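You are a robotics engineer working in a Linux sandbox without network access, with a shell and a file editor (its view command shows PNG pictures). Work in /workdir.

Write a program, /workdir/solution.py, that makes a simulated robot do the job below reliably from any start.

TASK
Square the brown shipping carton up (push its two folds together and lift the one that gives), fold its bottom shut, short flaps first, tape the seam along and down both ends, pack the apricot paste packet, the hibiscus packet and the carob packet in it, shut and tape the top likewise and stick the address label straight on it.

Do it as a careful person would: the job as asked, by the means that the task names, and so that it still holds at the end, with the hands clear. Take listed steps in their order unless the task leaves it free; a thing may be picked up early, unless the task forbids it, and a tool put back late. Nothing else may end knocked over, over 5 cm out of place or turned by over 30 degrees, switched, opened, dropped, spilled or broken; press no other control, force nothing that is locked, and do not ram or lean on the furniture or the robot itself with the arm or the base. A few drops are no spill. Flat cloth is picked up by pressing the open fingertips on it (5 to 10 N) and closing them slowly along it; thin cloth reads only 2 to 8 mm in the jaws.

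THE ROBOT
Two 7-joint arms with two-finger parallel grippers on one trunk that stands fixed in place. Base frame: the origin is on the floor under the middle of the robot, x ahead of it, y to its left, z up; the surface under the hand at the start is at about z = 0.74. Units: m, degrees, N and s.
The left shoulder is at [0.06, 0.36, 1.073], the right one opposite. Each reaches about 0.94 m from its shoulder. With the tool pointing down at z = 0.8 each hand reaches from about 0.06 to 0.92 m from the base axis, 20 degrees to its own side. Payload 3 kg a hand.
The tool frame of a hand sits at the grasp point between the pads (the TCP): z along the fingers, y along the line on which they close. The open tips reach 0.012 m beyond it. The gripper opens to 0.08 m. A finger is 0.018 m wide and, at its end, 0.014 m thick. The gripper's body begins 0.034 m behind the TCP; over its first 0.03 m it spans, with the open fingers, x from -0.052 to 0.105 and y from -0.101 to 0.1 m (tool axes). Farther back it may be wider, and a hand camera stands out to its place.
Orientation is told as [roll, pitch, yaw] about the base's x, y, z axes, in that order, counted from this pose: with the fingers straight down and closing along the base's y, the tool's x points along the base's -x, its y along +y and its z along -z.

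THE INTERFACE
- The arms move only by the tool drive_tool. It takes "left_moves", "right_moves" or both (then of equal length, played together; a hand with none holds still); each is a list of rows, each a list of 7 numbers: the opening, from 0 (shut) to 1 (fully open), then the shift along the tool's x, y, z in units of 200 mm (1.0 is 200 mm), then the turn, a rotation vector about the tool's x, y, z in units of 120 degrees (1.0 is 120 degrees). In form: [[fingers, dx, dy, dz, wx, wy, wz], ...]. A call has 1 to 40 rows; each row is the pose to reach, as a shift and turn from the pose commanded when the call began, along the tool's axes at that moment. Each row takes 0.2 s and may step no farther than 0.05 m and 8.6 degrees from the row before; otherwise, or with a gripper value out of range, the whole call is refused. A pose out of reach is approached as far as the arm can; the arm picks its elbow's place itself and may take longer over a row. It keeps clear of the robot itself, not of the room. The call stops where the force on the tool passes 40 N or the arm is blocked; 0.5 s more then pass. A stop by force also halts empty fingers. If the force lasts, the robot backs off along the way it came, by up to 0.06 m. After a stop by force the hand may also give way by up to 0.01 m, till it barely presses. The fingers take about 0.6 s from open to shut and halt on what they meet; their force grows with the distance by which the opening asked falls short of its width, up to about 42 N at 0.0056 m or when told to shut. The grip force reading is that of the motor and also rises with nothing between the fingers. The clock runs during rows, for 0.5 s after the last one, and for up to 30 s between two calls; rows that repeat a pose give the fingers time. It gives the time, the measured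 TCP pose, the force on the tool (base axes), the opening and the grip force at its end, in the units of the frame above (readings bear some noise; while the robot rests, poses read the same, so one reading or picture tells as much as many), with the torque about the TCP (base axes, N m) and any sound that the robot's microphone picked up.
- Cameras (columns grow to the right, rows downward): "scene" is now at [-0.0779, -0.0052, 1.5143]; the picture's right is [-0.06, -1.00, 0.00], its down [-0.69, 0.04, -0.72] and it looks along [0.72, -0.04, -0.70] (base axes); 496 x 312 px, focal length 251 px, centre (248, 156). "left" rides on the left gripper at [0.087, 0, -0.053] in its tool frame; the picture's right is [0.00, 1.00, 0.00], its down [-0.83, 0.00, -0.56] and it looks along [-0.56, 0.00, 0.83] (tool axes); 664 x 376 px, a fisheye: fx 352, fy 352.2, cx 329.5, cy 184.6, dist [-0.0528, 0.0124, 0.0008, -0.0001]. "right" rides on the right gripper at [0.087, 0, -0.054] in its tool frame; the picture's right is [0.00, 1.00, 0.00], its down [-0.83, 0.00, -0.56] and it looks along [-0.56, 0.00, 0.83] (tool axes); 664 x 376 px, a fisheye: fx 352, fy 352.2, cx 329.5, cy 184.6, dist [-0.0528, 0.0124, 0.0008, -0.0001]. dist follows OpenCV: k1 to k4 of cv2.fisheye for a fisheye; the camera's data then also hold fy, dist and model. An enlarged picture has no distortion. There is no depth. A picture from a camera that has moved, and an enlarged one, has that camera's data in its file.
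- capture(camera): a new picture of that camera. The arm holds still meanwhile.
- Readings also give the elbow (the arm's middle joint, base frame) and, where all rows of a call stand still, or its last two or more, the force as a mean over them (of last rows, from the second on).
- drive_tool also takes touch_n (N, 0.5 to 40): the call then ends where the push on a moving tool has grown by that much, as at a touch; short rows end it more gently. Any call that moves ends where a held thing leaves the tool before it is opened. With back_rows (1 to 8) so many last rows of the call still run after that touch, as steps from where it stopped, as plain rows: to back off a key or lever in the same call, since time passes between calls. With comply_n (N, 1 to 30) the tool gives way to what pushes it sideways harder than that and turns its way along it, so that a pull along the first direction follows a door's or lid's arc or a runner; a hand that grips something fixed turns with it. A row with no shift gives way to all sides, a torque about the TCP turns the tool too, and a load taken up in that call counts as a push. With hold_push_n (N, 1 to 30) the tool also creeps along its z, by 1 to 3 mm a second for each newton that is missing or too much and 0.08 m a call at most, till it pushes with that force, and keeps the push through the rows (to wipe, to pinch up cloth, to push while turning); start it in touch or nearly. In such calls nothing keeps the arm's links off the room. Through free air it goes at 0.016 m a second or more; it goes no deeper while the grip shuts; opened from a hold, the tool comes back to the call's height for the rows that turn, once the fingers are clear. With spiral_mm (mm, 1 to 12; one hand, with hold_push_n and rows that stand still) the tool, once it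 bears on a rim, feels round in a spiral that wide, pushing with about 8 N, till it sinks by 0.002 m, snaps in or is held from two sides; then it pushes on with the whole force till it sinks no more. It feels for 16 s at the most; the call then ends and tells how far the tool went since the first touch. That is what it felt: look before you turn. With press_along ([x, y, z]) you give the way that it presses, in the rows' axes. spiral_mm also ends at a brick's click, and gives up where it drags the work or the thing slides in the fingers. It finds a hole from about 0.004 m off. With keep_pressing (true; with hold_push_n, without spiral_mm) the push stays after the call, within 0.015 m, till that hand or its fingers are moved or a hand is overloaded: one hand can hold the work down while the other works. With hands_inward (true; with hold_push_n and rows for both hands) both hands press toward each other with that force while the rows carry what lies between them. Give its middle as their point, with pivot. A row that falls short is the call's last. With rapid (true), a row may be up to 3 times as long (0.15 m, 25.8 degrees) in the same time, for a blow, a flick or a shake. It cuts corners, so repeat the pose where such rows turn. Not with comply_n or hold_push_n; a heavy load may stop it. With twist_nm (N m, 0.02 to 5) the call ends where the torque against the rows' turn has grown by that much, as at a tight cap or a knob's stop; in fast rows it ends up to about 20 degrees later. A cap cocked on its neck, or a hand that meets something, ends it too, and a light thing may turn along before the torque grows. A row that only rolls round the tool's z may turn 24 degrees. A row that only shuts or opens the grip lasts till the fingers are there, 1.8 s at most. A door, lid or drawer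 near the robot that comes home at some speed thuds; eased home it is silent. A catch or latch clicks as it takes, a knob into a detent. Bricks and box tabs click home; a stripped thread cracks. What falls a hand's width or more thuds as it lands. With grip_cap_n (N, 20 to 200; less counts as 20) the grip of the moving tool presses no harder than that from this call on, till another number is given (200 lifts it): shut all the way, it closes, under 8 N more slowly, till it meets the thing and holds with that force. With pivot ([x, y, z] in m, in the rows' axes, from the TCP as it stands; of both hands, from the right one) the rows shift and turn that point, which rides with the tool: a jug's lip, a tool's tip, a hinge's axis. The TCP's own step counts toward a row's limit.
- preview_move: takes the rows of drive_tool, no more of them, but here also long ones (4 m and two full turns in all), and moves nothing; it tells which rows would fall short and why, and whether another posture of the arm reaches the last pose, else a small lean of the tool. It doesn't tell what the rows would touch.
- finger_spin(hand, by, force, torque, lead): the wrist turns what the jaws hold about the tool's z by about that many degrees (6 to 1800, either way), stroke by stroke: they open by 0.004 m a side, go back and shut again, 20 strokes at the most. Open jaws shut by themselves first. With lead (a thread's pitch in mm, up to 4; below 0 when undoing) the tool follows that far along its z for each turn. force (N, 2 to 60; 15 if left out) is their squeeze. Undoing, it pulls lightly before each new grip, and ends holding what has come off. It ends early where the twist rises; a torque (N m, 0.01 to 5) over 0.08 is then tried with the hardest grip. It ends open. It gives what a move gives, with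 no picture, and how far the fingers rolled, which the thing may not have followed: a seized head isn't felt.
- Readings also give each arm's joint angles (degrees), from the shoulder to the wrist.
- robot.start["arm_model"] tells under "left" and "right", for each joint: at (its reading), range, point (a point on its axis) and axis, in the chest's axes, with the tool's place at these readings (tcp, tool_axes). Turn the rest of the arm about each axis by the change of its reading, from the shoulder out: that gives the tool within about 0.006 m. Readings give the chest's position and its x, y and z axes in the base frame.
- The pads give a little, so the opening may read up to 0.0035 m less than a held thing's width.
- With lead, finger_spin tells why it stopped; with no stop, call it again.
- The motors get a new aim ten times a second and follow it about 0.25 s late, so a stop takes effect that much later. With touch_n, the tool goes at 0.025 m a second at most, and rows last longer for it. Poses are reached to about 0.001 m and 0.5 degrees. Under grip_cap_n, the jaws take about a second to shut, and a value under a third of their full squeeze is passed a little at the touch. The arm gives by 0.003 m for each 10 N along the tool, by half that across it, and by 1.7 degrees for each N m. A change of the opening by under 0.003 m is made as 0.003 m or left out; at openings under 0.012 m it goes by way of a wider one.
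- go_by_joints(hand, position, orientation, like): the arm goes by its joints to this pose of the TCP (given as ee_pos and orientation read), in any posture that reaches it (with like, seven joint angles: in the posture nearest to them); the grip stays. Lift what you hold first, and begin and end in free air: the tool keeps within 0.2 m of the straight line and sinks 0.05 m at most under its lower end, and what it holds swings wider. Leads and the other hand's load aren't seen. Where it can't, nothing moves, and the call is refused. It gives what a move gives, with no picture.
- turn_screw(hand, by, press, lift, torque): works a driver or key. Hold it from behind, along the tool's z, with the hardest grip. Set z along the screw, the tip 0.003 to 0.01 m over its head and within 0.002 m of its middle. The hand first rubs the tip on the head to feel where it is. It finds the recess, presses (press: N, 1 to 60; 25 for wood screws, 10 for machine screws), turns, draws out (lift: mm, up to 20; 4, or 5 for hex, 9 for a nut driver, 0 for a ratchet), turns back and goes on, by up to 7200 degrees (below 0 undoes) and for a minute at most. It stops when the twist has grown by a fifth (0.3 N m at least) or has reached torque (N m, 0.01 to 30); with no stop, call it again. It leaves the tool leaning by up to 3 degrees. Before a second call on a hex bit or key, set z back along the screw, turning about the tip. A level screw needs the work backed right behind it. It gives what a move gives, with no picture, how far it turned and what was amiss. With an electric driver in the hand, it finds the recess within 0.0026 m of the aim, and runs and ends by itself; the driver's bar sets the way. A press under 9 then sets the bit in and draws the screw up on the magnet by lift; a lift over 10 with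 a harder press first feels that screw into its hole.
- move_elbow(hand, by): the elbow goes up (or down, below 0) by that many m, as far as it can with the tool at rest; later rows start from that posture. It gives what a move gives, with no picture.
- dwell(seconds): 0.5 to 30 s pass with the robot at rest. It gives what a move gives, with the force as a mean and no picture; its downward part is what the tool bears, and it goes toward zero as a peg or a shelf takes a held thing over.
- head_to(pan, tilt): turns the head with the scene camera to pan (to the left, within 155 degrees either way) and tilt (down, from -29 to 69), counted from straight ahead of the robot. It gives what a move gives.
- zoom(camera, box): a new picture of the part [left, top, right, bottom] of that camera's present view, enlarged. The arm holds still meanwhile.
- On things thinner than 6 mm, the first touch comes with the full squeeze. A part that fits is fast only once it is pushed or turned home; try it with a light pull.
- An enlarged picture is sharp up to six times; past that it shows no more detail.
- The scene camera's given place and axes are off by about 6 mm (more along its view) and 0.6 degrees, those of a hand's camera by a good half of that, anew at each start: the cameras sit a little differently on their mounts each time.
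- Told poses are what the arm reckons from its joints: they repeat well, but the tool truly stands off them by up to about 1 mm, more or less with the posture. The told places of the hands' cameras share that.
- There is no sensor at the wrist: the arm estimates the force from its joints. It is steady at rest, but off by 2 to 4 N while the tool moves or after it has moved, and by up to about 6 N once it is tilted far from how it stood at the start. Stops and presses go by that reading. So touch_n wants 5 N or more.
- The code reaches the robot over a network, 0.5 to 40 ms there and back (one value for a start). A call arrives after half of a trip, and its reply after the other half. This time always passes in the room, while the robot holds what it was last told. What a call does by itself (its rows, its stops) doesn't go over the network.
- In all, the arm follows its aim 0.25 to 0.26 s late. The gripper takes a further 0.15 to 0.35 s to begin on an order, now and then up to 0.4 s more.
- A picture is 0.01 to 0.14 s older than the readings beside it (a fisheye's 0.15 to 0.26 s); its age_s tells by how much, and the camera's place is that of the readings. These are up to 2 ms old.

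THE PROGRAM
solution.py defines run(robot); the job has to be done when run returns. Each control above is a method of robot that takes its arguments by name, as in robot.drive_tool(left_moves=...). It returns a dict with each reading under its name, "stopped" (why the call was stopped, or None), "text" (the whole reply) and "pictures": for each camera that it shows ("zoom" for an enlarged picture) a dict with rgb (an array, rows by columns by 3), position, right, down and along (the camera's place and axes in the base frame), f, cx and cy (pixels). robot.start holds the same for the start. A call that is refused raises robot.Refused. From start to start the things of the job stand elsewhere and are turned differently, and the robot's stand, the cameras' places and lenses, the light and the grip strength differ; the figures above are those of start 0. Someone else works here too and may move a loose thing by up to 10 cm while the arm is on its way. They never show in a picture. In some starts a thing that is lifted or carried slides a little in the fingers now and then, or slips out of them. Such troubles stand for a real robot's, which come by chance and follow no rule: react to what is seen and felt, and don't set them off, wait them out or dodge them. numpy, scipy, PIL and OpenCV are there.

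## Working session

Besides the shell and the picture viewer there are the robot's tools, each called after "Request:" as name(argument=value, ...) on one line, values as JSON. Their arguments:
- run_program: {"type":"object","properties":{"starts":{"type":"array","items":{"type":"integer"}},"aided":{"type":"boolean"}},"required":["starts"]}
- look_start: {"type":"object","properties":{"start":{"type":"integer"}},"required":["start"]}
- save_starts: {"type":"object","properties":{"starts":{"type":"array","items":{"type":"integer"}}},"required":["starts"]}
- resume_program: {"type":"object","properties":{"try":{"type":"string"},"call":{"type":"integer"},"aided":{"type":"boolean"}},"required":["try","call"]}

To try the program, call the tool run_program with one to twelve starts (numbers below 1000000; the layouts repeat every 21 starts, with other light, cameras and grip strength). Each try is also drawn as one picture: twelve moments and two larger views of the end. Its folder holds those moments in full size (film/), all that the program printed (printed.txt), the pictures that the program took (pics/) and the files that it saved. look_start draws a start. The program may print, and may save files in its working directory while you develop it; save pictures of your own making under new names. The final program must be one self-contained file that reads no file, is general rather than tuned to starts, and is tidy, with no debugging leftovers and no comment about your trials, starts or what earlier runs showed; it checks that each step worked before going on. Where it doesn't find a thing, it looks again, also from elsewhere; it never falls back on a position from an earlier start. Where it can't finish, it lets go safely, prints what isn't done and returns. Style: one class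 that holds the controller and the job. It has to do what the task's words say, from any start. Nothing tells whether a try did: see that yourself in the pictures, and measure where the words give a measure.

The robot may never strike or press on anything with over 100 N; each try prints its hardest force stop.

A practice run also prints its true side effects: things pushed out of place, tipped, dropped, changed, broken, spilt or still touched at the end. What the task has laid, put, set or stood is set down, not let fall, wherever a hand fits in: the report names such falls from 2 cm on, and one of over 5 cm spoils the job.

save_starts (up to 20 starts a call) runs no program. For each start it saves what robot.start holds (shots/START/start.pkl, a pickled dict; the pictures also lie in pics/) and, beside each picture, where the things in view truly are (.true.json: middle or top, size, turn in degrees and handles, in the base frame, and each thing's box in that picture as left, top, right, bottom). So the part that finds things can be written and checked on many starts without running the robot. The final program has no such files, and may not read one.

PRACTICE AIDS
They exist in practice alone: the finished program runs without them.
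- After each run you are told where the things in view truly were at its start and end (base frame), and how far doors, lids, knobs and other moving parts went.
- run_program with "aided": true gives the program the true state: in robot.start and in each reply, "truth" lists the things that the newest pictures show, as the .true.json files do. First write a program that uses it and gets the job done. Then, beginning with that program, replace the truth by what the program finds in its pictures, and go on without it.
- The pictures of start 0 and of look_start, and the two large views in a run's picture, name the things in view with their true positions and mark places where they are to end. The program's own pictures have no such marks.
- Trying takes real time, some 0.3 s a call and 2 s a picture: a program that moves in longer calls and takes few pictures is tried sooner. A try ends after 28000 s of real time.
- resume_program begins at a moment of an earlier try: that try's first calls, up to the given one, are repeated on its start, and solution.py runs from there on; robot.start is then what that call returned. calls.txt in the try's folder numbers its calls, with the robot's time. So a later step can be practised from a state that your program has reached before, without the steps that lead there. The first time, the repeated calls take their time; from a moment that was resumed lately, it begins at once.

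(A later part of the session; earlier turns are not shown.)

```bash
cd /workdir && cat src/e_steps.py
```

```text
    # ---------------------------------------------------------------- the carton

    def squeeze(self, k):
        """How hard the hands press towards each other; k points to the left one."""
        return (self.reading("left", "wrist_force") - self.reading("right", "wrist_force")) @ k / 2

    def drag(self, places):
        """Presses on the flat carton and draws it along the table through the places.

        It follows a turn best under an upright hand whose fingertips are on one wall."""
        options = list(itertools.product(HANDS, (0, 90, 180, 270), (0, 25)))
        ways = [[pressing(hand, place, spin, lean) for place in places] for hand, spin, lean in options]
        way = ways[self.easiest([way[::2] for way in ways], dislikes=[spin % 180 / 30 + lean / 12 for _, spin, lean in options])]
        self.approach(moved(way[0], 0.025 * Z), *way[::2])
        self.move(way[0], step=0.003)
        self.move(*way, step=0.006, swing=3)
        self.move(moved(way[-1], 0.04 * Z), step=0.01)

    def see_tube(self, *guesses):
        """Measures the carton at any stage of being squared up and gives the angle of its short walls."""
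        self.park()
        if self.creased:
            *place, angle = self.see_carton(tube_model, *((*guess, angle) for guess in guesses for angle in (85, 45, 5)))
            self.places["carton"] = vec(*place)
            if angle > 4.5:
                return angle
        self.see_flat(*guesses)
        return 0

    def lay_out(self):
        """Moves the carton, unless it stands too high for that, to where both hands have room at its folds,
        looking at it after each part of a long turn. Gives the angle of its short walls."""
        angle = self.see_tube(self.places["carton"])
        goal = self.best_place(self.squaring_cost, range(-120, -74, 15))
        for _ in range(10):
            place = self.places["carton"]
            if angle > 50 or sum(self.squaring_cost(place)) < sum(self.squaring_cost(goal)) + 1.5 or near(place, goal, 0.005, 3):
                return angle
            stops = [stop for stop in self.route(place, goal) if abs(wrap(stop[2] - place[2])) < 50]
            self.drag(stops)
            angle = self.see_tube(stops[-1], stops[len(stops) // 2], place)
        raise RuntimeError("the flat carton did not come along")

    def squeeze_folds(self, fold, u):
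        """Pushes the folds together until the one that gives can be lifted, and tells how far that took."""
        free, push = self.squeeze(-u), 0.008
        for _ in range(6):
            self.move(fold(0, push), step=0.004)
            missing = 30 - self.squeeze(-u) + free
            if missing < 2:
                return push
            push += min(0.006, 0.00045 * missing)
        raise RuntimeError("the hands did not meet the carton's folds")

    def raise_walls(self, way, u):
        """A jolt stops the hands on the way; they then go on a little higher, or draw apart if it keeps happening."""
        for _ in range(3):
            with contextlib.suppress(RuntimeError):
                return self.move(*way, step=0.006)
            way = [moved(goal, 0.001 * Z) for goal in way if goal["right"][0][2] > self.aim["right"][0][2] or goal is way[-1]]
        self.move({**self.here("left", by=-0.07 * u), **self.here("right", by=0.06 * u)}, step=0.006, exact=False)
        raise RuntimeError("the short walls did not rise")

    def square_up(self):
        """Raises the short walls and bends them well past upright, as they spring back."""
        start = self.lay_out()
        place = self.places["carton"]
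        fold, u = functools.partial(folding, place, self.folder(place)[1]), heading(place[2])
        self.approach(moved(fold(start, -0.014), 0.04 * Z), fold(60, 0))
        self.lower(fold(start, -0.012))
        self.creased = True
        push = 0.011 if start else self.squeeze_folds(fold, u)
        arc = ((4, 1), (7, 0.94), (11, 0.7), (15, 0.47), (20, 0.3), (30, 0.18), *((angle, 0) for angle in (40, 50, 60, 68, 75, 80, 85, 90)))
        self.raise_walls([fold(angle, max(0.002, share * push), np.interp(angle, (50, 60, 75, 85), (0, 0.002, 0.002, 0.008)))
                          for angle, share in arc if angle > min(start - 3, 84)], u)
        self.withdraw("left", 0.05 * Z - 0.03 * u, 0.2 * Z - 0.05 * u)
        self.park("left")
        self.move(*(only("right", fold(angle, 0.002, 0.008 - (angle - 90) / 9000)) for angle in range(95, 141, 5)), step=0.008, exact=False)
        self.wait(6)
        self.move(*(only("right", fold(angle, 0, -0.001)) for angle in range(130, 79, -10)), step=0.012)
        self.withdraw("right", 0.03 * Z + 0.02 * u)
        angle = self.see_tube(place)
        if abs(angle - 90) > 14:
            raise RuntimeError("the carton did not stay square")
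        middle, u = frame(*self.places["carton"])
        self.box = vec(*(middle + u * (run_in(angle) - HALF_WIDE * (1 - cos(angle))))[:2], yaw_of(-u))

    def tumble(self, start, shape):
        """Takes the carton between the hands, turns its near side up and sets it down on the bench."""
        clamp = functools.partial(tumbling, start, self.bench, shape, self.tumbler(start, self.bench, shape, (35, 42, 50))[1])
        self.approach(*(clamp(*point) for point in TUMBLE_WAY))
        free = self.squeeze(heading(start[2]))
        self.move(clamp(0, -0.005), step=0.004)
        if self.squeeze(heading(start[2])) - free < 4:
            raise RuntimeError("the hands did not meet the carton's sides")
        self.move(*(clamp(f, -0.005, 0.015) for f in np.linspace(0, 1, 16)), step=0.02)
        self.move(clamp(1, -0.005, 0.0005), step=0.004)
        self.move(*(clamp(*point) for point in TUMBLE_WAY[-2:]), step=0.005)

    def stand_up(self):
        self.tumble(self.box, TUBE_UP)
        self.see_box(self.bench, 0, 0)

    def turn_over(self):
        self.tumble(self.box + 90 * Z, BOX_OVER)
        self.tumble(self.bench, BOX_UP)
        self.rim = LOW_RIM
        self.see_box(self.bench + 90 * Z, 0, 0)

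    def bring(self, goal, sides):
        """Slides the standing carton to a place by one of the flaps on the given sides, unless it is there or they are all down."""
        self.see_box(self.box, *self.bends)
        for _ in range(3):
            start, (short, long) = self.box, self.bends
            if near(start, goal, 0.015, 5, 180) or long > 25:
                self.box = vec(*start[:2], goal[2] + wrap(start[2] - goal[2], 180))
                return
            ways = [sliding(hand, start, end, self.rim, side, long if side % 180 else short, camera)
                    for end in (goal, goal + 180 * Z) if abs(wrap(end[2] - start[2])) < 120
                    for hand in HANDS for side in sides for camera in (1, -1)]
            before, around, *way, after = ways[self.easiest([[*way[::2], self.hover(way[-1], 1.07)] for way in ways])]
            self.approach(before, *way[::2], after)
            self.move(around, moved(way[0], jaws=0.8), step=0.01)
            self.move(way[0], rest=5, grip_cap_n=200)
            self.move(*way, step=0.015, swing=5)
            self.move(moved(way[-1], jaws=0.6), rest=3)
            self.move(after, step=0.02, exact=False)
            self.see_box(goal, short, long)
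        raise RuntimeError("the carton did not come along")

    def spread_flaps(self, place, half):
        push = functools.partial(spreading, place, half)
        self.approach(moved(push(-16), 0.05 * Z), push(90))
        self.move(*(push(bend) for bend in (-16, *range(0, 91, 15))), step=0.008)
        self.wait(4)
        self.move(*(push(bend) for bend in (75, 60, 45, 30, 15)), step=0.015)
        self.move(moved(push(15), 0.08 * Z))

    def open_long_flaps(self):
        self.bring(self.bench + 90 * Z, (0, 180))
        self.spread_flaps(self.box - 90 * Z, HALF_WIDE)
        self.see_box(self.box, self.bends[0], -45)
        if self.bends[1] > -25:
            raise RuntimeError("the long flaps did not stay open")

    def open_short_flaps(self):
        self.bring(self.berth, (0, 180))
        self.spread_flaps(self.box, HALF_LONG)
        self.see_box(self.box, -45, self.bends[1])
        if self.bends[0] > -25:
            raise RuntimeError("the short flaps did not stay open")

    def fold_short_flaps(self):
        self.bring(self.bench if self.rim == HIGH_RIM else self.berth, (90, 270))
        push = functools.partial(tucking, self.box, self.rim)
        self.approach(push(-0.075, 0.022, 0.2), push(0.038, 0))
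        self.move(push(-0.05, 0.024, 0.2), push(-0.03, 0.038, 0.6), push(-0.008, 0.045), push(0.02, 0.04), push(0.033, 0.025),
                  push(0.038, 0.005), push(0.038, -0.01), push(0.034, -0.022), push(0.026 - 0.003 * (self.rim == HIGH_RIM), -0.027), step=0.006)
        self.wait(10)
        self.move(push(0.035, 0.04), step=0.012)
        self.move(push(-0.02, 0.1))
        self.see_box(self.box, 80, self.bends[1])
        if self.bends[0] < 45:
            raise RuntimeError("the short flaps did not stay down")

    def fold_long_flaps(self):
        """A short flap that stands up a little would jam the long ones, so where there is room one hand holds it down at first."""
        self.bring(self.dock, (90, 270))
        place = self.box
        push = functools.partial(closing, place, self.rim)
        outside, way = push(-70, 0.08), [push(bend) for bend in range(-45, 76, 15)]
        if self.bends[1] < -30:
            holder, folder = sorted(HANDS, key=lambda hand: self.trouble(holding(hand, self.box)))
            hold = functools.partial(holding, holder, self.box)
            self.approach({**outside, **hold(0, 0.07)}, {**way[6], **hold()}, outside, push(90))
            self.move(hold(), step=0.008)
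            self.move(*(only(folder, goal) for goal in way[:7]), step=0.007)
            self.move(hold(0.03, 0.065), moved(only(holder, outside), 0.05 * Z), only(holder, outside), step=0.02)
            way[:6] = [{**goal, **only(folder, way[6])} for goal in way[:6]]
        else:
            self.approach(outside, push(90))
        self.move(*way, push(90), step=0.007)
        self.wait(10)
        self.move(*(push(bend) for bend in (75, 60, 45, 30)), step=0.012)
        self.see_box(self.box, 90, 50)
        if self.bends[1] < 35 or not near(self.box, place, 0.018, 8):
            raise RuntimeError("the long flaps did not stay down")

    # ---------------------------------------------------------------- things in the hand

    def take(self, name, grasps, widths, force):
        """Closes the left hand on a thing and gives the goals that lift it."""
        if self.load:
            self.put_back()
        over, *down, goal, raised, lifted = self.reach_for(name, grasps)
        self.move(over, step=0.015, swing=5)
        self.move(*down, step=0.01, touch_n=10)
        self.move(goal, rest=5, grip_cap_n=force)
        if not widths[0] < self.reading("left", "opening") < widths[1]:
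            raise RuntimeError(f"the jaws missed the {name}")
        self.load = name
        self.homes.setdefault(name, (goal, lifted))
        return raised, lifted

    def check_load(self):
        if self.reading("left", "opening") < 0.015:
            raise RuntimeError(f"the {self.load} has slipped out")

    def check_gun(self, seated):
        """Gives the angle by which the gun has drooped since it was taken, if that is small."""
        self.check_load()
        droop = self.see_droop() - seated
        if abs(droop) > 7.5:
            raise RuntimeError("the tape gun has slid in the jaws")
        return max(0, droop - 1)

    def put_back(self):
        """Sets what the left hand holds down where it was first taken from; if it has slid, it meets the table early."""
        goal, lifted = self.homes[self.load]
        self.approach(lifted, goal, height=1.13)
        with contextlib.suppress(RuntimeError):
            self.move(moved(goal, 0.003 * Z), step=0.008, swing=5, touch_n=14)
        self.load = None
        self.move(self.here("left", jaws=0.8), rest=3, exact=False)
        self.move(self.here("left", back=0.08), exact=False)

    def pack(self, name):
        if name in self.places:
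            self.park("right")
            self.move(*self.take(name, lambda place: packet_grasps(place, PACKETS[name][3]), (0.024, 0.058), 20), step=0.008)
            self.rise("left", height=0.98)
            self.check_load()
            self.measure_box(self.box, *self.bends)
            goal = packing(self.box, *SLOTS[name])
            self.approach(moved(goal, 0.18 * Z), goal, height=0.98)
            self.move(moved(goal, 0.08 * Z))
            self.move(goal, step=0.008)
            self.check_load()
            self.load = None
            del self.places[name]
            self.move(moved(goal, jaws=0.76), rest=4)
            self.withdraw("left", 0.05 * Z, step=0.015)
            self.withdraw("left", 0.15 * Z)

    # ---------------------------------------------------------------- the tape

    def steady(self, top, options, points, spring=0):
        """Holds the carton down with the right hand, clear of the gun at the given points. On flaps that stand up
        the hand twists by spring as they go down, so that the fingertips ride on them without turning the carton."""
        left = self.sweep("left", [taping(self.box, top, *point) for point in points], gun=True, start=self.reading("left", "joint angles"))[1]
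        s, spin, lean, camera = self.steadier(self.box, top, options, left)[1]
        way = [moved(steadying(self.box, top, s, spin - spring * min(1, h / 0.03) ** 2, lean, camera, 1 - spring / 60 * max(0, 1 - (h / 0.03) ** 2)), h * Z)
               for h in (0.06, 0.03, 0.024, 0.016, 0.008, 0)]
        self.approach(moved(way[0], 0.02 * Z - 0.1 * heading(self.box[2] + 90)), way[-1], height=top + 0.14)
        self.move(way[0])
        free = self.reading("right", "wrist_force")[2]
        self.move(*way, step=0.005, swing=2)
        for depth in (0.005, 0.008, 0.011, 0.014, 0.017, 0.02):
            self.move(moved(way[-1], -depth * Z), step=0.006)
            if self.reading("right", "wrist_force")[2] - free > 14:
                return
        raise RuntimeError("the right hand did not meet the carton's top")

    def let_go(self):
        self.withdraw("right", 0.03 * Z, step=0.01)
        self.withdraw("right", 0.05 * Z - 0.16 * heading(self.box[2] + 90))

    def best_gun_way(self, top):
        """The way that leans as far at the far end as the strength of the grip demands and the arm allows."""
        def cost(way):
            missing = max(0, wanted - way[-1][2])
            return self.sweep("left", [taping(self.box, top, *point) for point in way], gun=True)[0] + missing + 0.2 * way[-1][3]

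        wanted = np.interp(self.reading("left", "grip_force"), (22.5, 25, 28, 32), (68, 64, 58, 52))
        return min((gun_way(lean, cant) for lean in range(50, 69, 2) for cant in (0, 4, 8) if lean < wanted + 2), key=cost)

    def tape(self):
        """Tapes the seam that is on top, unless the flaps are held down already."""
        top = self.rim + (BOARD if self.rim == HIGH_RIM else 0.0005)
        self.see_box(self.box, *self.bends)
        if not self.taped:
            lift, seated = self.take("tape gun", gun_grasps, (0.015, 0.028), 200), self.see_droop()
            self.move(*lift, step=0.008)
            self.check_gun(seated)
            self.rise("left", height=1.13)
            self.gun_way = self.best_gun_way(top)
            self.swing_to("left", *(taping(self.box, top, *point) for point in self.gun_way))
            self.steady(top, AHEAD_OF_GUN, self.gun_way[:5], 11)
            if not near(self.see_carton(lambda *place: box_model(self.rim)(*place, 90, 90), self.box), self.box, 0.015, 6):
                raise RuntimeError("the carton has moved")
            self.run_tape(self.box, top, self.check_gun(seated))
            self.taped = True
            self.park("right")
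            self.put_back()
            self.see_box(self.box, 90, 90)
        self.taped = False
        if self.bends[1] < 62:
            raise RuntimeError("the tape does not hold the flaps down")

    def run_tape(self, place, top, droop):
        """Rolls the gun up the near end, along the seam and down the far end, and tips it there to cut the tape."""
        radius, leg, t = 0.0125, 0.038, heading(place[2])
        n, end, off, width = left_of(t), HALF_LONG + BOARD + radius, np.zeros(3), self.reading("left", "opening")

        def gun(*point):
            return moved(taping(place, top, *point, droop=droop), off)

        def roll(*points):
            self.move(*(gun(*point) for point in points), step=0.003, exact=False)

        def astray(*point):
            """How far the roller really stands from a point."""
            (p, R), (p0, R0, _) = self.pose("left"), taping(place, top, *point, droop=droop)["left"]
            return p - p0 + (R - R0) @ GUN_AXES.T @ (ROLLER - GRIP)

        def pried(by=0.00025):
            return self.reading("left", "opening") > width + by

        def tape_wall(s, begin, finish, lean, most, cant=0):
            """Presses the roller on an end and rolls it along, telling whether the tape ran.
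            On the way in, the gun leans on to most as far as the wrist allows, and farther if the push prises the jaws open."""
            roll((s, begin, lean, cant))
            side, free, self.sounds = np.sign(s), self.reading("left", "torque") @ n, ""
            for _ in range(20):
                force = side * (free - self.reading("left", "torque") @ n) / (self.aim["left"][0][2] - off[2] - top - begin)
                if force > 7.8 or pried(0.004) or "rip" in self.sounds and (force > 5.4 or pried(0.0004 if side > 0 else 0.0001)):
                    break
                room = JOINT_HIGH[6] - 2 - self.reading("left", "joint angles")[6]
                lean = min(most + 4 * (side > 0 and pried(0.0001)), lean + np.clip(room / 1.5, -2, 3))
                off[:] -= side * t * 0.001 * np.clip(5.8 - force, 0.8, 3)
                roll((s, begin, lean, cant))
            off[:] -= t * 0.003 * (side > 0 and pried())
            roll((s, finish, lean, cant))
            return "rip" in self.sounds

        def press_top(point):
            for _ in range(8):
                roll(point)
                missing = 8.3 - (self.reading("left", "wrist_force")[2] - unloaded)
                off[2] -= 0.0003 * missing * (abs(missing) > 1.5)
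                if missing < (4 if pried() else 2):
                    return
            raise RuntimeError("the roller did not find the carton's top")

        self.move(gun(*self.gun_way[1]), gun(*self.gun_way[2]), gun(-0.14, -leg, -37), step=0.02)
        off[:], unloaded = -0.005 * t, np.clip(self.reading("left", "wrist_force")[2], -6, -3)
        if not tape_wall(-end, -leg, -0.004, -37, -37):
            self.move(gun(*self.gun_way[2]), step=0.005)
            raise RuntimeError("the tape did not catch")
        off[:] = t * (astray(-end, 0, -37) @ t)
        roll((-end - 0.001, 0.004, -34), (-end + 0.005, radius + 0.003, -29), (-0.1, radius + 0.004, -25))
        press_top((-0.1, radius, -25))
        roll((-0.075, radius, -25))
        self.let_go()
        for s, lean in ((-0.045, -10), (-0.015, 5), (0.015, 20), (0.045, 35), (0.075, 50), (0.098, 50)):
            press_top((s, radius, lean))
        self.steady(top, BEHIND_GUN, self.gun_way[6:])
        off[2] = astray(0, radius, 50)[2]
        lean, cant = self.gun_way[-1][2:]
        roll((0.104, radius, 50), (end - 0.005, radius + 0.002, 50), (end + 0.009, 0.004, 50), (end + 0.009, -0.012, max(50, lean - 7), cant))
        off[:] += 0.009 * t
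        stuck = tape_wall(end, -0.012, -leg - 0.006, max(50, lean - 7), lean, cant)
        off[:] += 0.004 * t
        self.withdraw("left", 0.004 * t, step=0.003)
        self.move(gun(end, -leg - 0.006, 36), swing=2, exact=False)
        self.move(gun(end + 0.035, -leg, 36), step=0.004, exact=False)
        self.move(gun(end + 0.035, 0.05, 36), step=0.01, exact=False)
        self.let_go()
        self.move(gun(end, 0.13, 20))
        if not stuck or "snap" not in self.sounds:
            raise RuntimeError("the tape was not cut" if stuck else "the tape did not stick to the far end")

    # ---------------------------------------------------------------- the label

    def peel_label(self):
        """Takes the label by its free end and lifts it off the feeder."""
        before, goal, raised, lifted = self.reach_for("label", label_grasps)
        d = heading(self.places["label"][2])
        self.move(before, step=0.02)
        self.move(moved(goal, jaws=0.8), step=0.008)
        self.move(goal, rest=5, grip_cap_n=200)
        self.move(moved(goal, 0.002 * d + 0.015 * Z), moved(goal, 0.012 * d + 0.04 * Z), raised, lifted, step=0.005)
        self.load, self.homes["label"] = "label", (goal, lifted)
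        self.park()
        if self.see_label(label_model, self.places["label"], FEEDER)[0] > LIKE:
            self.load = None
            raise RuntimeError("the label stayed on the feeder")

    def stick_label(self):
        """Lays the label beside the seam, its far edge first, slides the jaws off its near end and presses it on."""
        if self.load:
            self.see_box(self.box, 90, 90)
        centre, t = frame(*self.box)
        place = vec(*(centre - 0.004 * t - 0.022 * left_of(t))[:2], self.box[2])
        hand = min(HANDS, key=lambda hand: self.trouble(dabbing(hand, place, 0.038, 0)) + 2 * (hand == "left"))
        way, dab = [labelling(place, slope) for slope in range(45, -1, -9)], functools.partial(dabbing, hand, place)
        at_hand = self.load and hand == "right"
        if self.load:
            self.approach(moved(way[0], 0.05 * Z), *way, dabbing("right", place, 0.038 if at_hand else -0.045, 0))
            self.move(moved(way[0], 0.008 * Z), step=0.015)
            self.load = None
            self.move(*way, step=0.003)
            self.move(moved(way[-1], 0.002 * Z, jaws=0.16), rest=3)
            self.withdraw("right", 0.008 * Z - 0.031 * t, step=0.004)
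            self.move(dabbing("right", place, -0.045, 0.02), step=0.012)
        if not at_hand:
            self.park()
            self.approach(dab(-0.038, 0.04), dab(0.038, 0))
        for s in (-0.038, 0, 0.038):
            self.move(dab(s, 0.008), dab(s, -0.003), dab(s, -0.003), dab(s, 0.008), step=0.012)
        self.park()
        like, found = self.see_label(stuck_label_model, place, WALL + BOARD)
        if like < LIKE or not near(found, place, 0.025, 7):
            raise RuntimeError("the label does not lie straight on the top")

    # ---------------------------------------------------------------- the job

    def find_carton(self):
        self.find_table([(picture, self.tint[camera], self.blind(camera), None) for camera, picture in self.robot.start["pictures"].items()])
        self.choose_parks()
        self.survey("carton")

    def find_things(self):
        """Finds the rest, the tray being under the packets, and chooses the places for the work."""
        self.survey("label", "tape gun", *PACKETS)
        a, b = max(itertools.combinations([self.places[name] for name in PACKETS], 2), key=lambda ends: math.dist(ends[0][:2], ends[1][:2]))
        self.places["tray"] = vec(*(a + b)[:2] / 2, yaw_of(b - a))
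        self.bench = self.best_place(self.bench_cost, (90, 105, 75, 120))
        self.berth = self.best_place(self.berth_cost, (90, 105, 75, 120))
        for lean in (63, 52):
            self.gun_way = gun_way(lean)
            self.dock = self.best_place(self.dock_cost, (27, 10))
            if sum(self.dock_cost(self.dock)) < 12:
                break

    def back_off(self):
        """Takes the hands out of the way and puts down what the left one holds; the label stays in the right."""
        self.wait(2)
        for hand, (p, _, jaws) in self.here(*HANDS).items():
            if math.dist(self.pose(hand)[0], p) > 0.03:
                self.aim[hand] = (*self.pose(hand), jaws)
        if self.load == "tape gun" and self.aim["right"][0][2] < 1.0:
            self.withdraw("right", 0.04 * Z, step=0.01)
            self.let_go()
            self.park("right")
        if self.load not in (None, "label"):
            if self.reading("left", "opening") > 0.015:
                self.put_back()
            self.load = None
        for hand in HANDS:
            if self.aim[hand][0][2] < 1.05:
                self.move(self.here(hand, jaws=0.0 if self.load else max(0.6, self.aim[hand][2])), rest=3)
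                self.move(self.here(hand, back=0.03), step=0.01, exact=False)
        self.park()

    def steps(self):
        return [("find the carton", self.find_carton), ("measure the carton", self.measure_flat),
                ("find the other things", self.find_things), ("square the carton up", self.square_up),
                ("stand it on its top", self.stand_up), ("fold the bottom's short flaps", self.fold_short_flaps),
                ("fold the bottom's long flaps", self.fold_long_flaps), ("tape the bottom", self.tape), ("turn the carton over", self.turn_over),
                ("open the long flaps", self.open_long_flaps), ("open the short flaps", self.open_short_flaps),
                *((f"pack the {name}", functools.partial(self.pack, name)) for name in PACKETS),
                ("fold the top's short flaps", self.fold_short_flaps), ("fold the top's long flaps", self.fold_long_flaps),
                ("tape the top", self.tape), ("peel the label off", self.peel_label), ("stick the label on", self.stick_label)]

    def attempt(self, what, step):
        """Tries a step a few times, backing off after each failure, and tells whether it worked."""
        for _ in range(4):
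            try:
                step()
                return True
            except (RuntimeError, self.robot.Refused) as reason:
                print(f"Could not {what}: {reason}")
            for _ in range(2):
                with contextlib.suppress(RuntimeError, self.robot.Refused):
                    self.back_off()
                    break
        return False

    def work(self):
        steps = self.steps()
        while steps and self.attempt(*steps[0]):
            del steps[0]
        if self.load:
            with contextlib.suppress(RuntimeError, self.robot.Refused):
                self.put_back()
                self.park()
        print("Not done: " + "; ".join(what for what, _ in steps) if steps else "The carton is packed, taped and labelled.")
```

```bash
cd /workdir && sed -n 598,700p runs/096_start38/log.txt | cut -c1-260; ls runs/096_start38 runs/096_start38/pics | tail -30
```

```text
#487 t991 work.attempt.tape.see_box.park.swing_to go | L[474 433 1123] F[1 1 -3] T[-0.01 0.15 0.16] o64.2 q[-5 -25 -5 136 -2 68 -9] ||  C[705 -85 792] y-155 t90
#488 t-1 work.attempt.tape.see_box.measure_box.see_carton.see_carton.shoot.shoot zo ||  C[705 -85 792] y-155 t90
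   SEE model 0.76 [672 -18] [24 92 93] err [-2.4 2.1 -1.2]
STEP 17 peel the label off at call 488 t=991
#489 t992 work.attempt.peel_label.reach_for.approach dr | R[465 -469 1123] F[-0 2 3] T[-0.25 0.08 -0.05] o63.8 q[-8 -25 -6 136 -3 68 -12] ||  C[705 -85 792] y-155 t90
#490 t994 work.attempt.peel_label.reach_for.approach.swing_to go | R[568 -366 1154] F[1 1 0] T[-0.18 0.05 0.06] o63.8 q[-26 -22 18 136 40 48 -15] || rtf=90 C[705 -85 792] y-155 t90
#491 t996 work.attempt.peel_label.reach_for.approach.swing_to go | R[625 -349 1150] F[-0 -1 1] T[0.03 0.05 0.21] o63.8 q[-41 -19 41 136 83 25 -18] || ftf=90 rtf=90 C[705 -85 792] y-155 t90
#492 t997 work.attempt.peel_label.reach_for.approach.swing_to go | R[605 -366 1071] F[1 2 1] T[0.14 -0.03 -0.13] o63.8 q[-63 -18 69 135 126 7 -20] || btf=90 ftf=90 rtf=90 rw=88 C[705 -85 792] y-155 t90
#493 t999 work.attempt.peel_label.reach_for.approach dr | R[605 -367 896] F[0 -0 2] T[0.14 0.07 0.07] o63.8 q[-103 -39 110 138 156 31 -33] || bbf=90 btf=90 fbf=90 ftf=90 ltf=90 rbf=90 rtf=90 rw=88 C[705 -85 792] y-155 t90
#494 t1000 work.attempt.peel_label.reach_for.shoot.shoot.wait dw || bbf=90 btf=90 fbf=90 ftf=90 ltf=90 rbf=90 rtf=90 rw=88 C[705 -85 792] y-155 t90
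#495 t-1 work.attempt.peel_label.reach_for.shoot.shoot ca || bbf=90 btf=90 fbf=90 ftf=90 lbf=90 ltf=90 rtf=90 rw=88 C[705 -85 792] y-155 t90
   SPOT label 0.50 [675 -358 -0] err [-14 2 -0]
#496 t1001 work.attempt.peel_label dr | R[589 -359 834] F[0 0 1] T[0.16 0.08 -0.02] o63.8 q[-101 -55 114 140 164 40 -24] || bbf=90 btf=90 fbf=90 ftf=90 lbf=90 ltf=90 rtf=90 rw=88 C[705 -85 792] y-155 t90
#497 t1003 work.attempt.peel_label dr | R[628 -359 833] F[-1 -1 2] T[0.01 0.06 0.11] o63.8 q[-106 -58 116 133 161 38 -21] || bbf=90 btf=90 fbf=90 ftf=90 lbf=90 ltf=90 rtf=90 rw=88 C[705 -85 792] y-155 t90
#498 t1005 work.attempt.peel_label dr | R[628 -359 833] F[-1 -1 2] T[0.01 0.07 0.09] o0.0 q[-106 -58 116 133 161 38 -22] || bbf=90 btf=90 fbf=90 ftf=90 lbf=90 ltf=90 rtf=90 rw=88 C[705 -85 792] y-155 t90
#499 t1012 work.attempt.peel_label dr | R[649 -358 963] F[-0 2 0] T[0.06 -0.07 -0.20] o0.0 q[-99 -41 103 132 140 26 -15] || bbf=90 btf=90 fbf=90 ftf=90 lbf=90 ltf=90 lw=88 rtf=90 rw=88 C[705 -85 792] y-155 t90
#500 t1013 work.attempt.peel_label.park.rise dr | R[649 -358 1069] F[-1 -0 0] T[0.15 -0.14 -0.09] o0.0 q[-86 -24 90 130 118 11 -6] || btf=90 fbf=90 ftf=90 ltf=90 rtf=90 rw=88 C[705 -85 792] y-155 t90
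#501 t1015 work.attempt.peel_label.park.swing_to go | R[641 -339 1161] F[2 1 1] T[0.06 0.17 0.18] o0.0 q[-56 -22 56 132 76 28 -7] || ftf=90 rtf=90 C[705 -85 792] y-155 t90
#502 t1016 work.attempt.peel_label.park.swing_to go | R[569 -368 1169] F[1 0 2] T[-0.07 0.22 0.10] o0.0 q[-32 -24 25 134 36 49 -9] ||  C[705 -85 792] y-155 t90
#503 t1018 work.attempt.peel_label.park.swing_to go | R[465 -468 1123] F[0 1 4] T[0.02 0.28 -0.16] o0.0 q[-8 -25 -6 136 -2 68 -12] ||  C[705 -85 792] y-155 t90
#504 t-1 work.attempt.peel_label.see_label.see_label.shoot.shoot zo || 
   LABEL label_model 0.55 off [7.1 -7.2 0.2] true off [14.0 -2.4 0.0]
FAILED 17 RuntimeError('the label stayed on the feeder') | peel_label:1487 < f:1686
#505 t1020 work.attempt.back_off.back_off.wait dw || 
STEP 17 peel the label off at call 505 t=1020
#506 t1022 work.attempt.peel_label.reach_for.approach dr | R[465 -468 1123] F[1 1 3] T[-0.09 0.24 -0.09] o63.8 q[-8 -25 -6 136 -3 68 -12] || 
#507 t1024 work.attempt.peel_label.reach_for.approach.swing_to go | R[571 -362 1154] F[-1 1 4] T[-0.31 -0.01 0.12] o63.8 q[-25 -22 18 136 43 47 -17] || 
#508 t1025 work.attempt.peel_label.reach_for.approach.swing_to go | R[625 -348 1152] F[-1 0 2] T[0.03 0.02 0.15] o63.8 q[-37 -18 38 136 86 24 -22] || ftf=90
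#509 t1027 work.attempt.peel_label.reach_for.approach.swing_to go | R[596 -357 1070] F[0 0 0] T[0.18 -0.10 0.04] o63.8 q[-57 -16 64 135 131 4 -26] || btf=90 ftf=90
#510 t1029 work.attempt.peel_label.reach_for.approach dr | R[596 -358 897] F[-0 -2 0] T[0.37 -0.05 0.23] o63.8 q[-102 -36 110 139 159 29 -37] || bbf=90 btf=90 fbf=90 ftf=90 lbf=90 ltf=90 lw=88
#511 t1030 work.attempt.peel_label.reach_for.shoot.shoot.wait dw || bbf=90 btf=90 fbf=90 ftf=90 lbf=90 ltf=90 lw=88
#512 t-1 work.attempt.peel_label.reach_for.shoot.shoot ca || bbf=90 btf=90 fbf=90 ftf=90 lbf=90 ltf=90 lw=88
   SPOT label 0.49 [674 -355 -0] err [-15 5 -0]
#513 t1031 work.attempt.peel_label dr | R[588 -355 834] F[1 -0 -0] T[0.20 -0.06 0.08] o63.8 q[-99 -58 114 140 164 40 -20] || bbf=90 btf=90 fbf=90 ftf=90 lbf=90 ltf=90 lw=88
#514 t1033 work.attempt.peel_label dr | R[628 -355 834] F[-1 -1 0] T[0.12 -0.07 0.15] o63.8 q[-104 -60 115 133 161 38 -18] || bbf=90 btf=90 fbf=90 ftf=90 lbf=90 ltf=90 lw=88
#515 t1035 work.attempt.peel_label dr | R[628 -355 834] F[-0 -1 0] T[0.11 -0.06 0.15] o0.0 q[-104 -60 115 133 161 38 -18] || bbf=90 btf=90 fbf=90 ftf=90 lbf=90 ltf=90 lw=88
#516 t1042 work.attempt.peel_label dr | R[647 -355 964] F[1 0 1] T[0.23 0.14 -0.13] o0.0 q[-97 -45 102 132 139 27 -11] || bbf=90 btf=90 fbf=90 ftf=90 lbf=90 ltf=90 lw=88
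#517 t1043 work.attempt.peel_label.park.rise dr | R[648 -355 1071] F[-2 0 -0] T[0.19 -0.15 -0.11] o0.0 q[-84 -29 88 131 116 14 -1] || btf=90 fbf=90 ftf=90 ltf=90
#518 t1044 work.attempt.peel_label.park.swing_to go | R[633 -332 1169] F[-0 1 0] T[-0.01 -0.11 -0.09] o0.0 q[-56 -25 55 133 75 30 -4] || ftf=90
#519 t1046 work.attempt.peel_label.park.swing_to go | R[561 -368 1176] F[1 0 2] T[-0.05 0.31 0.16] o0.0 q[-32 -26 24 134 36 50 -8] || 
#520 t1048 work.attempt.peel_label.park.swing_to go | R[465 -469 1123] F[1 0 2] T[0.02 0.24 -0.01] o0.0 q[-8 -25 -6 136 -2 68 -12] || 
#521 t-1 work.attempt.peel_label.see_label.see_label.shoot.shoot zo || 
   LABEL label_model 0.55 off [8.3 -9.5 0.5] true off [15.2 -4.6 0.5]
FAILED 17 RuntimeError('the label stayed on the feeder') | peel_label:1487 < f:1686
#522 t1050 work.attempt.back_off.back_off.wait dw || 
STEP 17 peel the label off at call 522 t=1050
#523 t1051 work.attempt.peel_label.reach_for.approach dr | R[465 -469 1123] F[1 0 2] T[-0.02 0.24 -0.05] o64.2 q[-8 -25 -6 136 -2 68 -12] || 
#524 t1053 work.attempt.peel_label.reach_for.approach.swing_to go | R[568 -361 1157] F[-1 2 1] T[-0.26 -0.14 -0.07] o64.2 q[-25 -22 18 136 42 47 -16] || 
#525 t1055 work.attempt.peel_label.reach_for.approach.swing_to go | R[623 -344 1154] F[-0 -1 4] T[-0.10 0.25 0.40] o64.2 q[-38 -19 39 136 86 24 -20] || ftf=90
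#526 t1057 work.attempt.peel_label.reach_for.approach.swing_to go | R[594 -355 1070] F[1 -0 1] T[0.15 0.03 0.22] o64.2 q[-59 -18 66 136 130 5 -22] || btf=90 ftf=90
#527 t1058 work.attempt.peel_label.reach_for.approach dr | R[594 -355 897] F[2 -0 2] T[0.19 0.19 0.05] o64.2 q[-100 -38 109 140 159 30 -35] || bbf=90 btf=90 fbf=90 ftf=90 lbf=90 ltf=90 lw=88
#528 t1059 work.attempt.peel_label.reach_for.shoot.shoot.wait dw || bbf=90 btf=90 fbf=90 ftf=90 lbf=90 ltf=90 lw=88
#529 t-1 work.attempt.peel_label.reach_for.shoot.shoot ca || bbf=90 btf=90 fbf=90 ftf=90 lbf=90 ltf=90 lw=88
   SPOT label 0.53 [674 -356 -0] err [-15 4 -0]
#530 t1061 work.attempt.peel_label dr | R[588 -356 834] F[-1 1 0] T[0.04 -0.09 -0.05] o64.2 q[-101 -55 114 140 164 39 -24] || bbf=90 btf=90 fbf=90 ftf=90 lbf=90 ltf=90 lw=88
#531 t1062 work.attempt.peel_label dr | R[628 -356 834] F[-1 -1 1] T[0.09 -0.11 0.01] o64.2 q[-106 -57 116 133 161 37 -21] || bbf=90 btf=90 fbf=90 ftf=90 lbf=90 ltf=90 lw=88
#532 t1065 work.attempt.peel_label dr | R[628 -356 834] F[-1 -1 1] T[0.09 -0.08 -0.01] o0.0 q[-106 -57 116 133 161 37 -21] || bbf=90 btf=90 fbf=90 ftf=90 lbf=90 ltf=90 lw=88
#533 t1072 work.attempt.peel_label dr | R[648 -356 963] F[-0 1 3] T[0.13 0.10 -0.11] o0.0 q[-99 -41 103 132 140 25 -15] || bbf=90 btf=90 fbf=90 ftf=90 lbf=90 ltf=90 lw=88
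#534 t1073 work.attempt.peel_label.park.rise dr | R[648 -355 1070] F[0 1 1] T[0.04 -0.14 -0.15] o0.0 q[-85 -23 90 129 118 10 -6] || btf=90 fbf=90 ftf=90 ltf=90
#535 t1074 work.attempt.peel_label.park.swing_to go | R[642 -338 1160] F[-1 -0 2] T[0.19 -0.07 0.06] o0.0 q[-56 -22 56 132 76 28 -8] || ftf=90
#536 t1076 work.attempt.peel_label.park.swing_to go | R[570 -368 1168] F[0 -0 0] T[0.16 0.10 0.06] o0.0 q[-32 -24 24 134 37 48 -10] || 
#537 t1078 work.attempt.peel_label.park.swing_to go | R[465 -468 1124] F[1 1 2] T[-0.08 0.31 -0.12] o0.0 q[-9 -25 -6 136 -2 68 -12] || 
#538 t-1 work.attempt.peel_label.see_label.see_label.shoot.shoot zo || 
   LABEL label_model 0.54 off [7.1 -8.5 0.2] true off [14.6 -4.1 0.1]
FAILED 17 RuntimeError('the label stayed on the feeder') | peel_label:1487 < f:1686
426_zoom.json
426_zoom.png
444_zoom.json
444_zoom.png
445_zoom.json
445_zoom.png
451_left.json
451_left.png
457_left.json
457_left.png
460_left.json
460_left.png
474_zoom.json
474_zoom.png
476_left.json
476_left.png
538_zoom.json
538_zoom.png
545_right.json
545_right.png
554_zoom.json
554_zoom.png
563_right.json
563_right.png
572_zoom.json
572_zoom.png
580_right.json
580_right.png
590_zoom.json
590_zoom.png
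```

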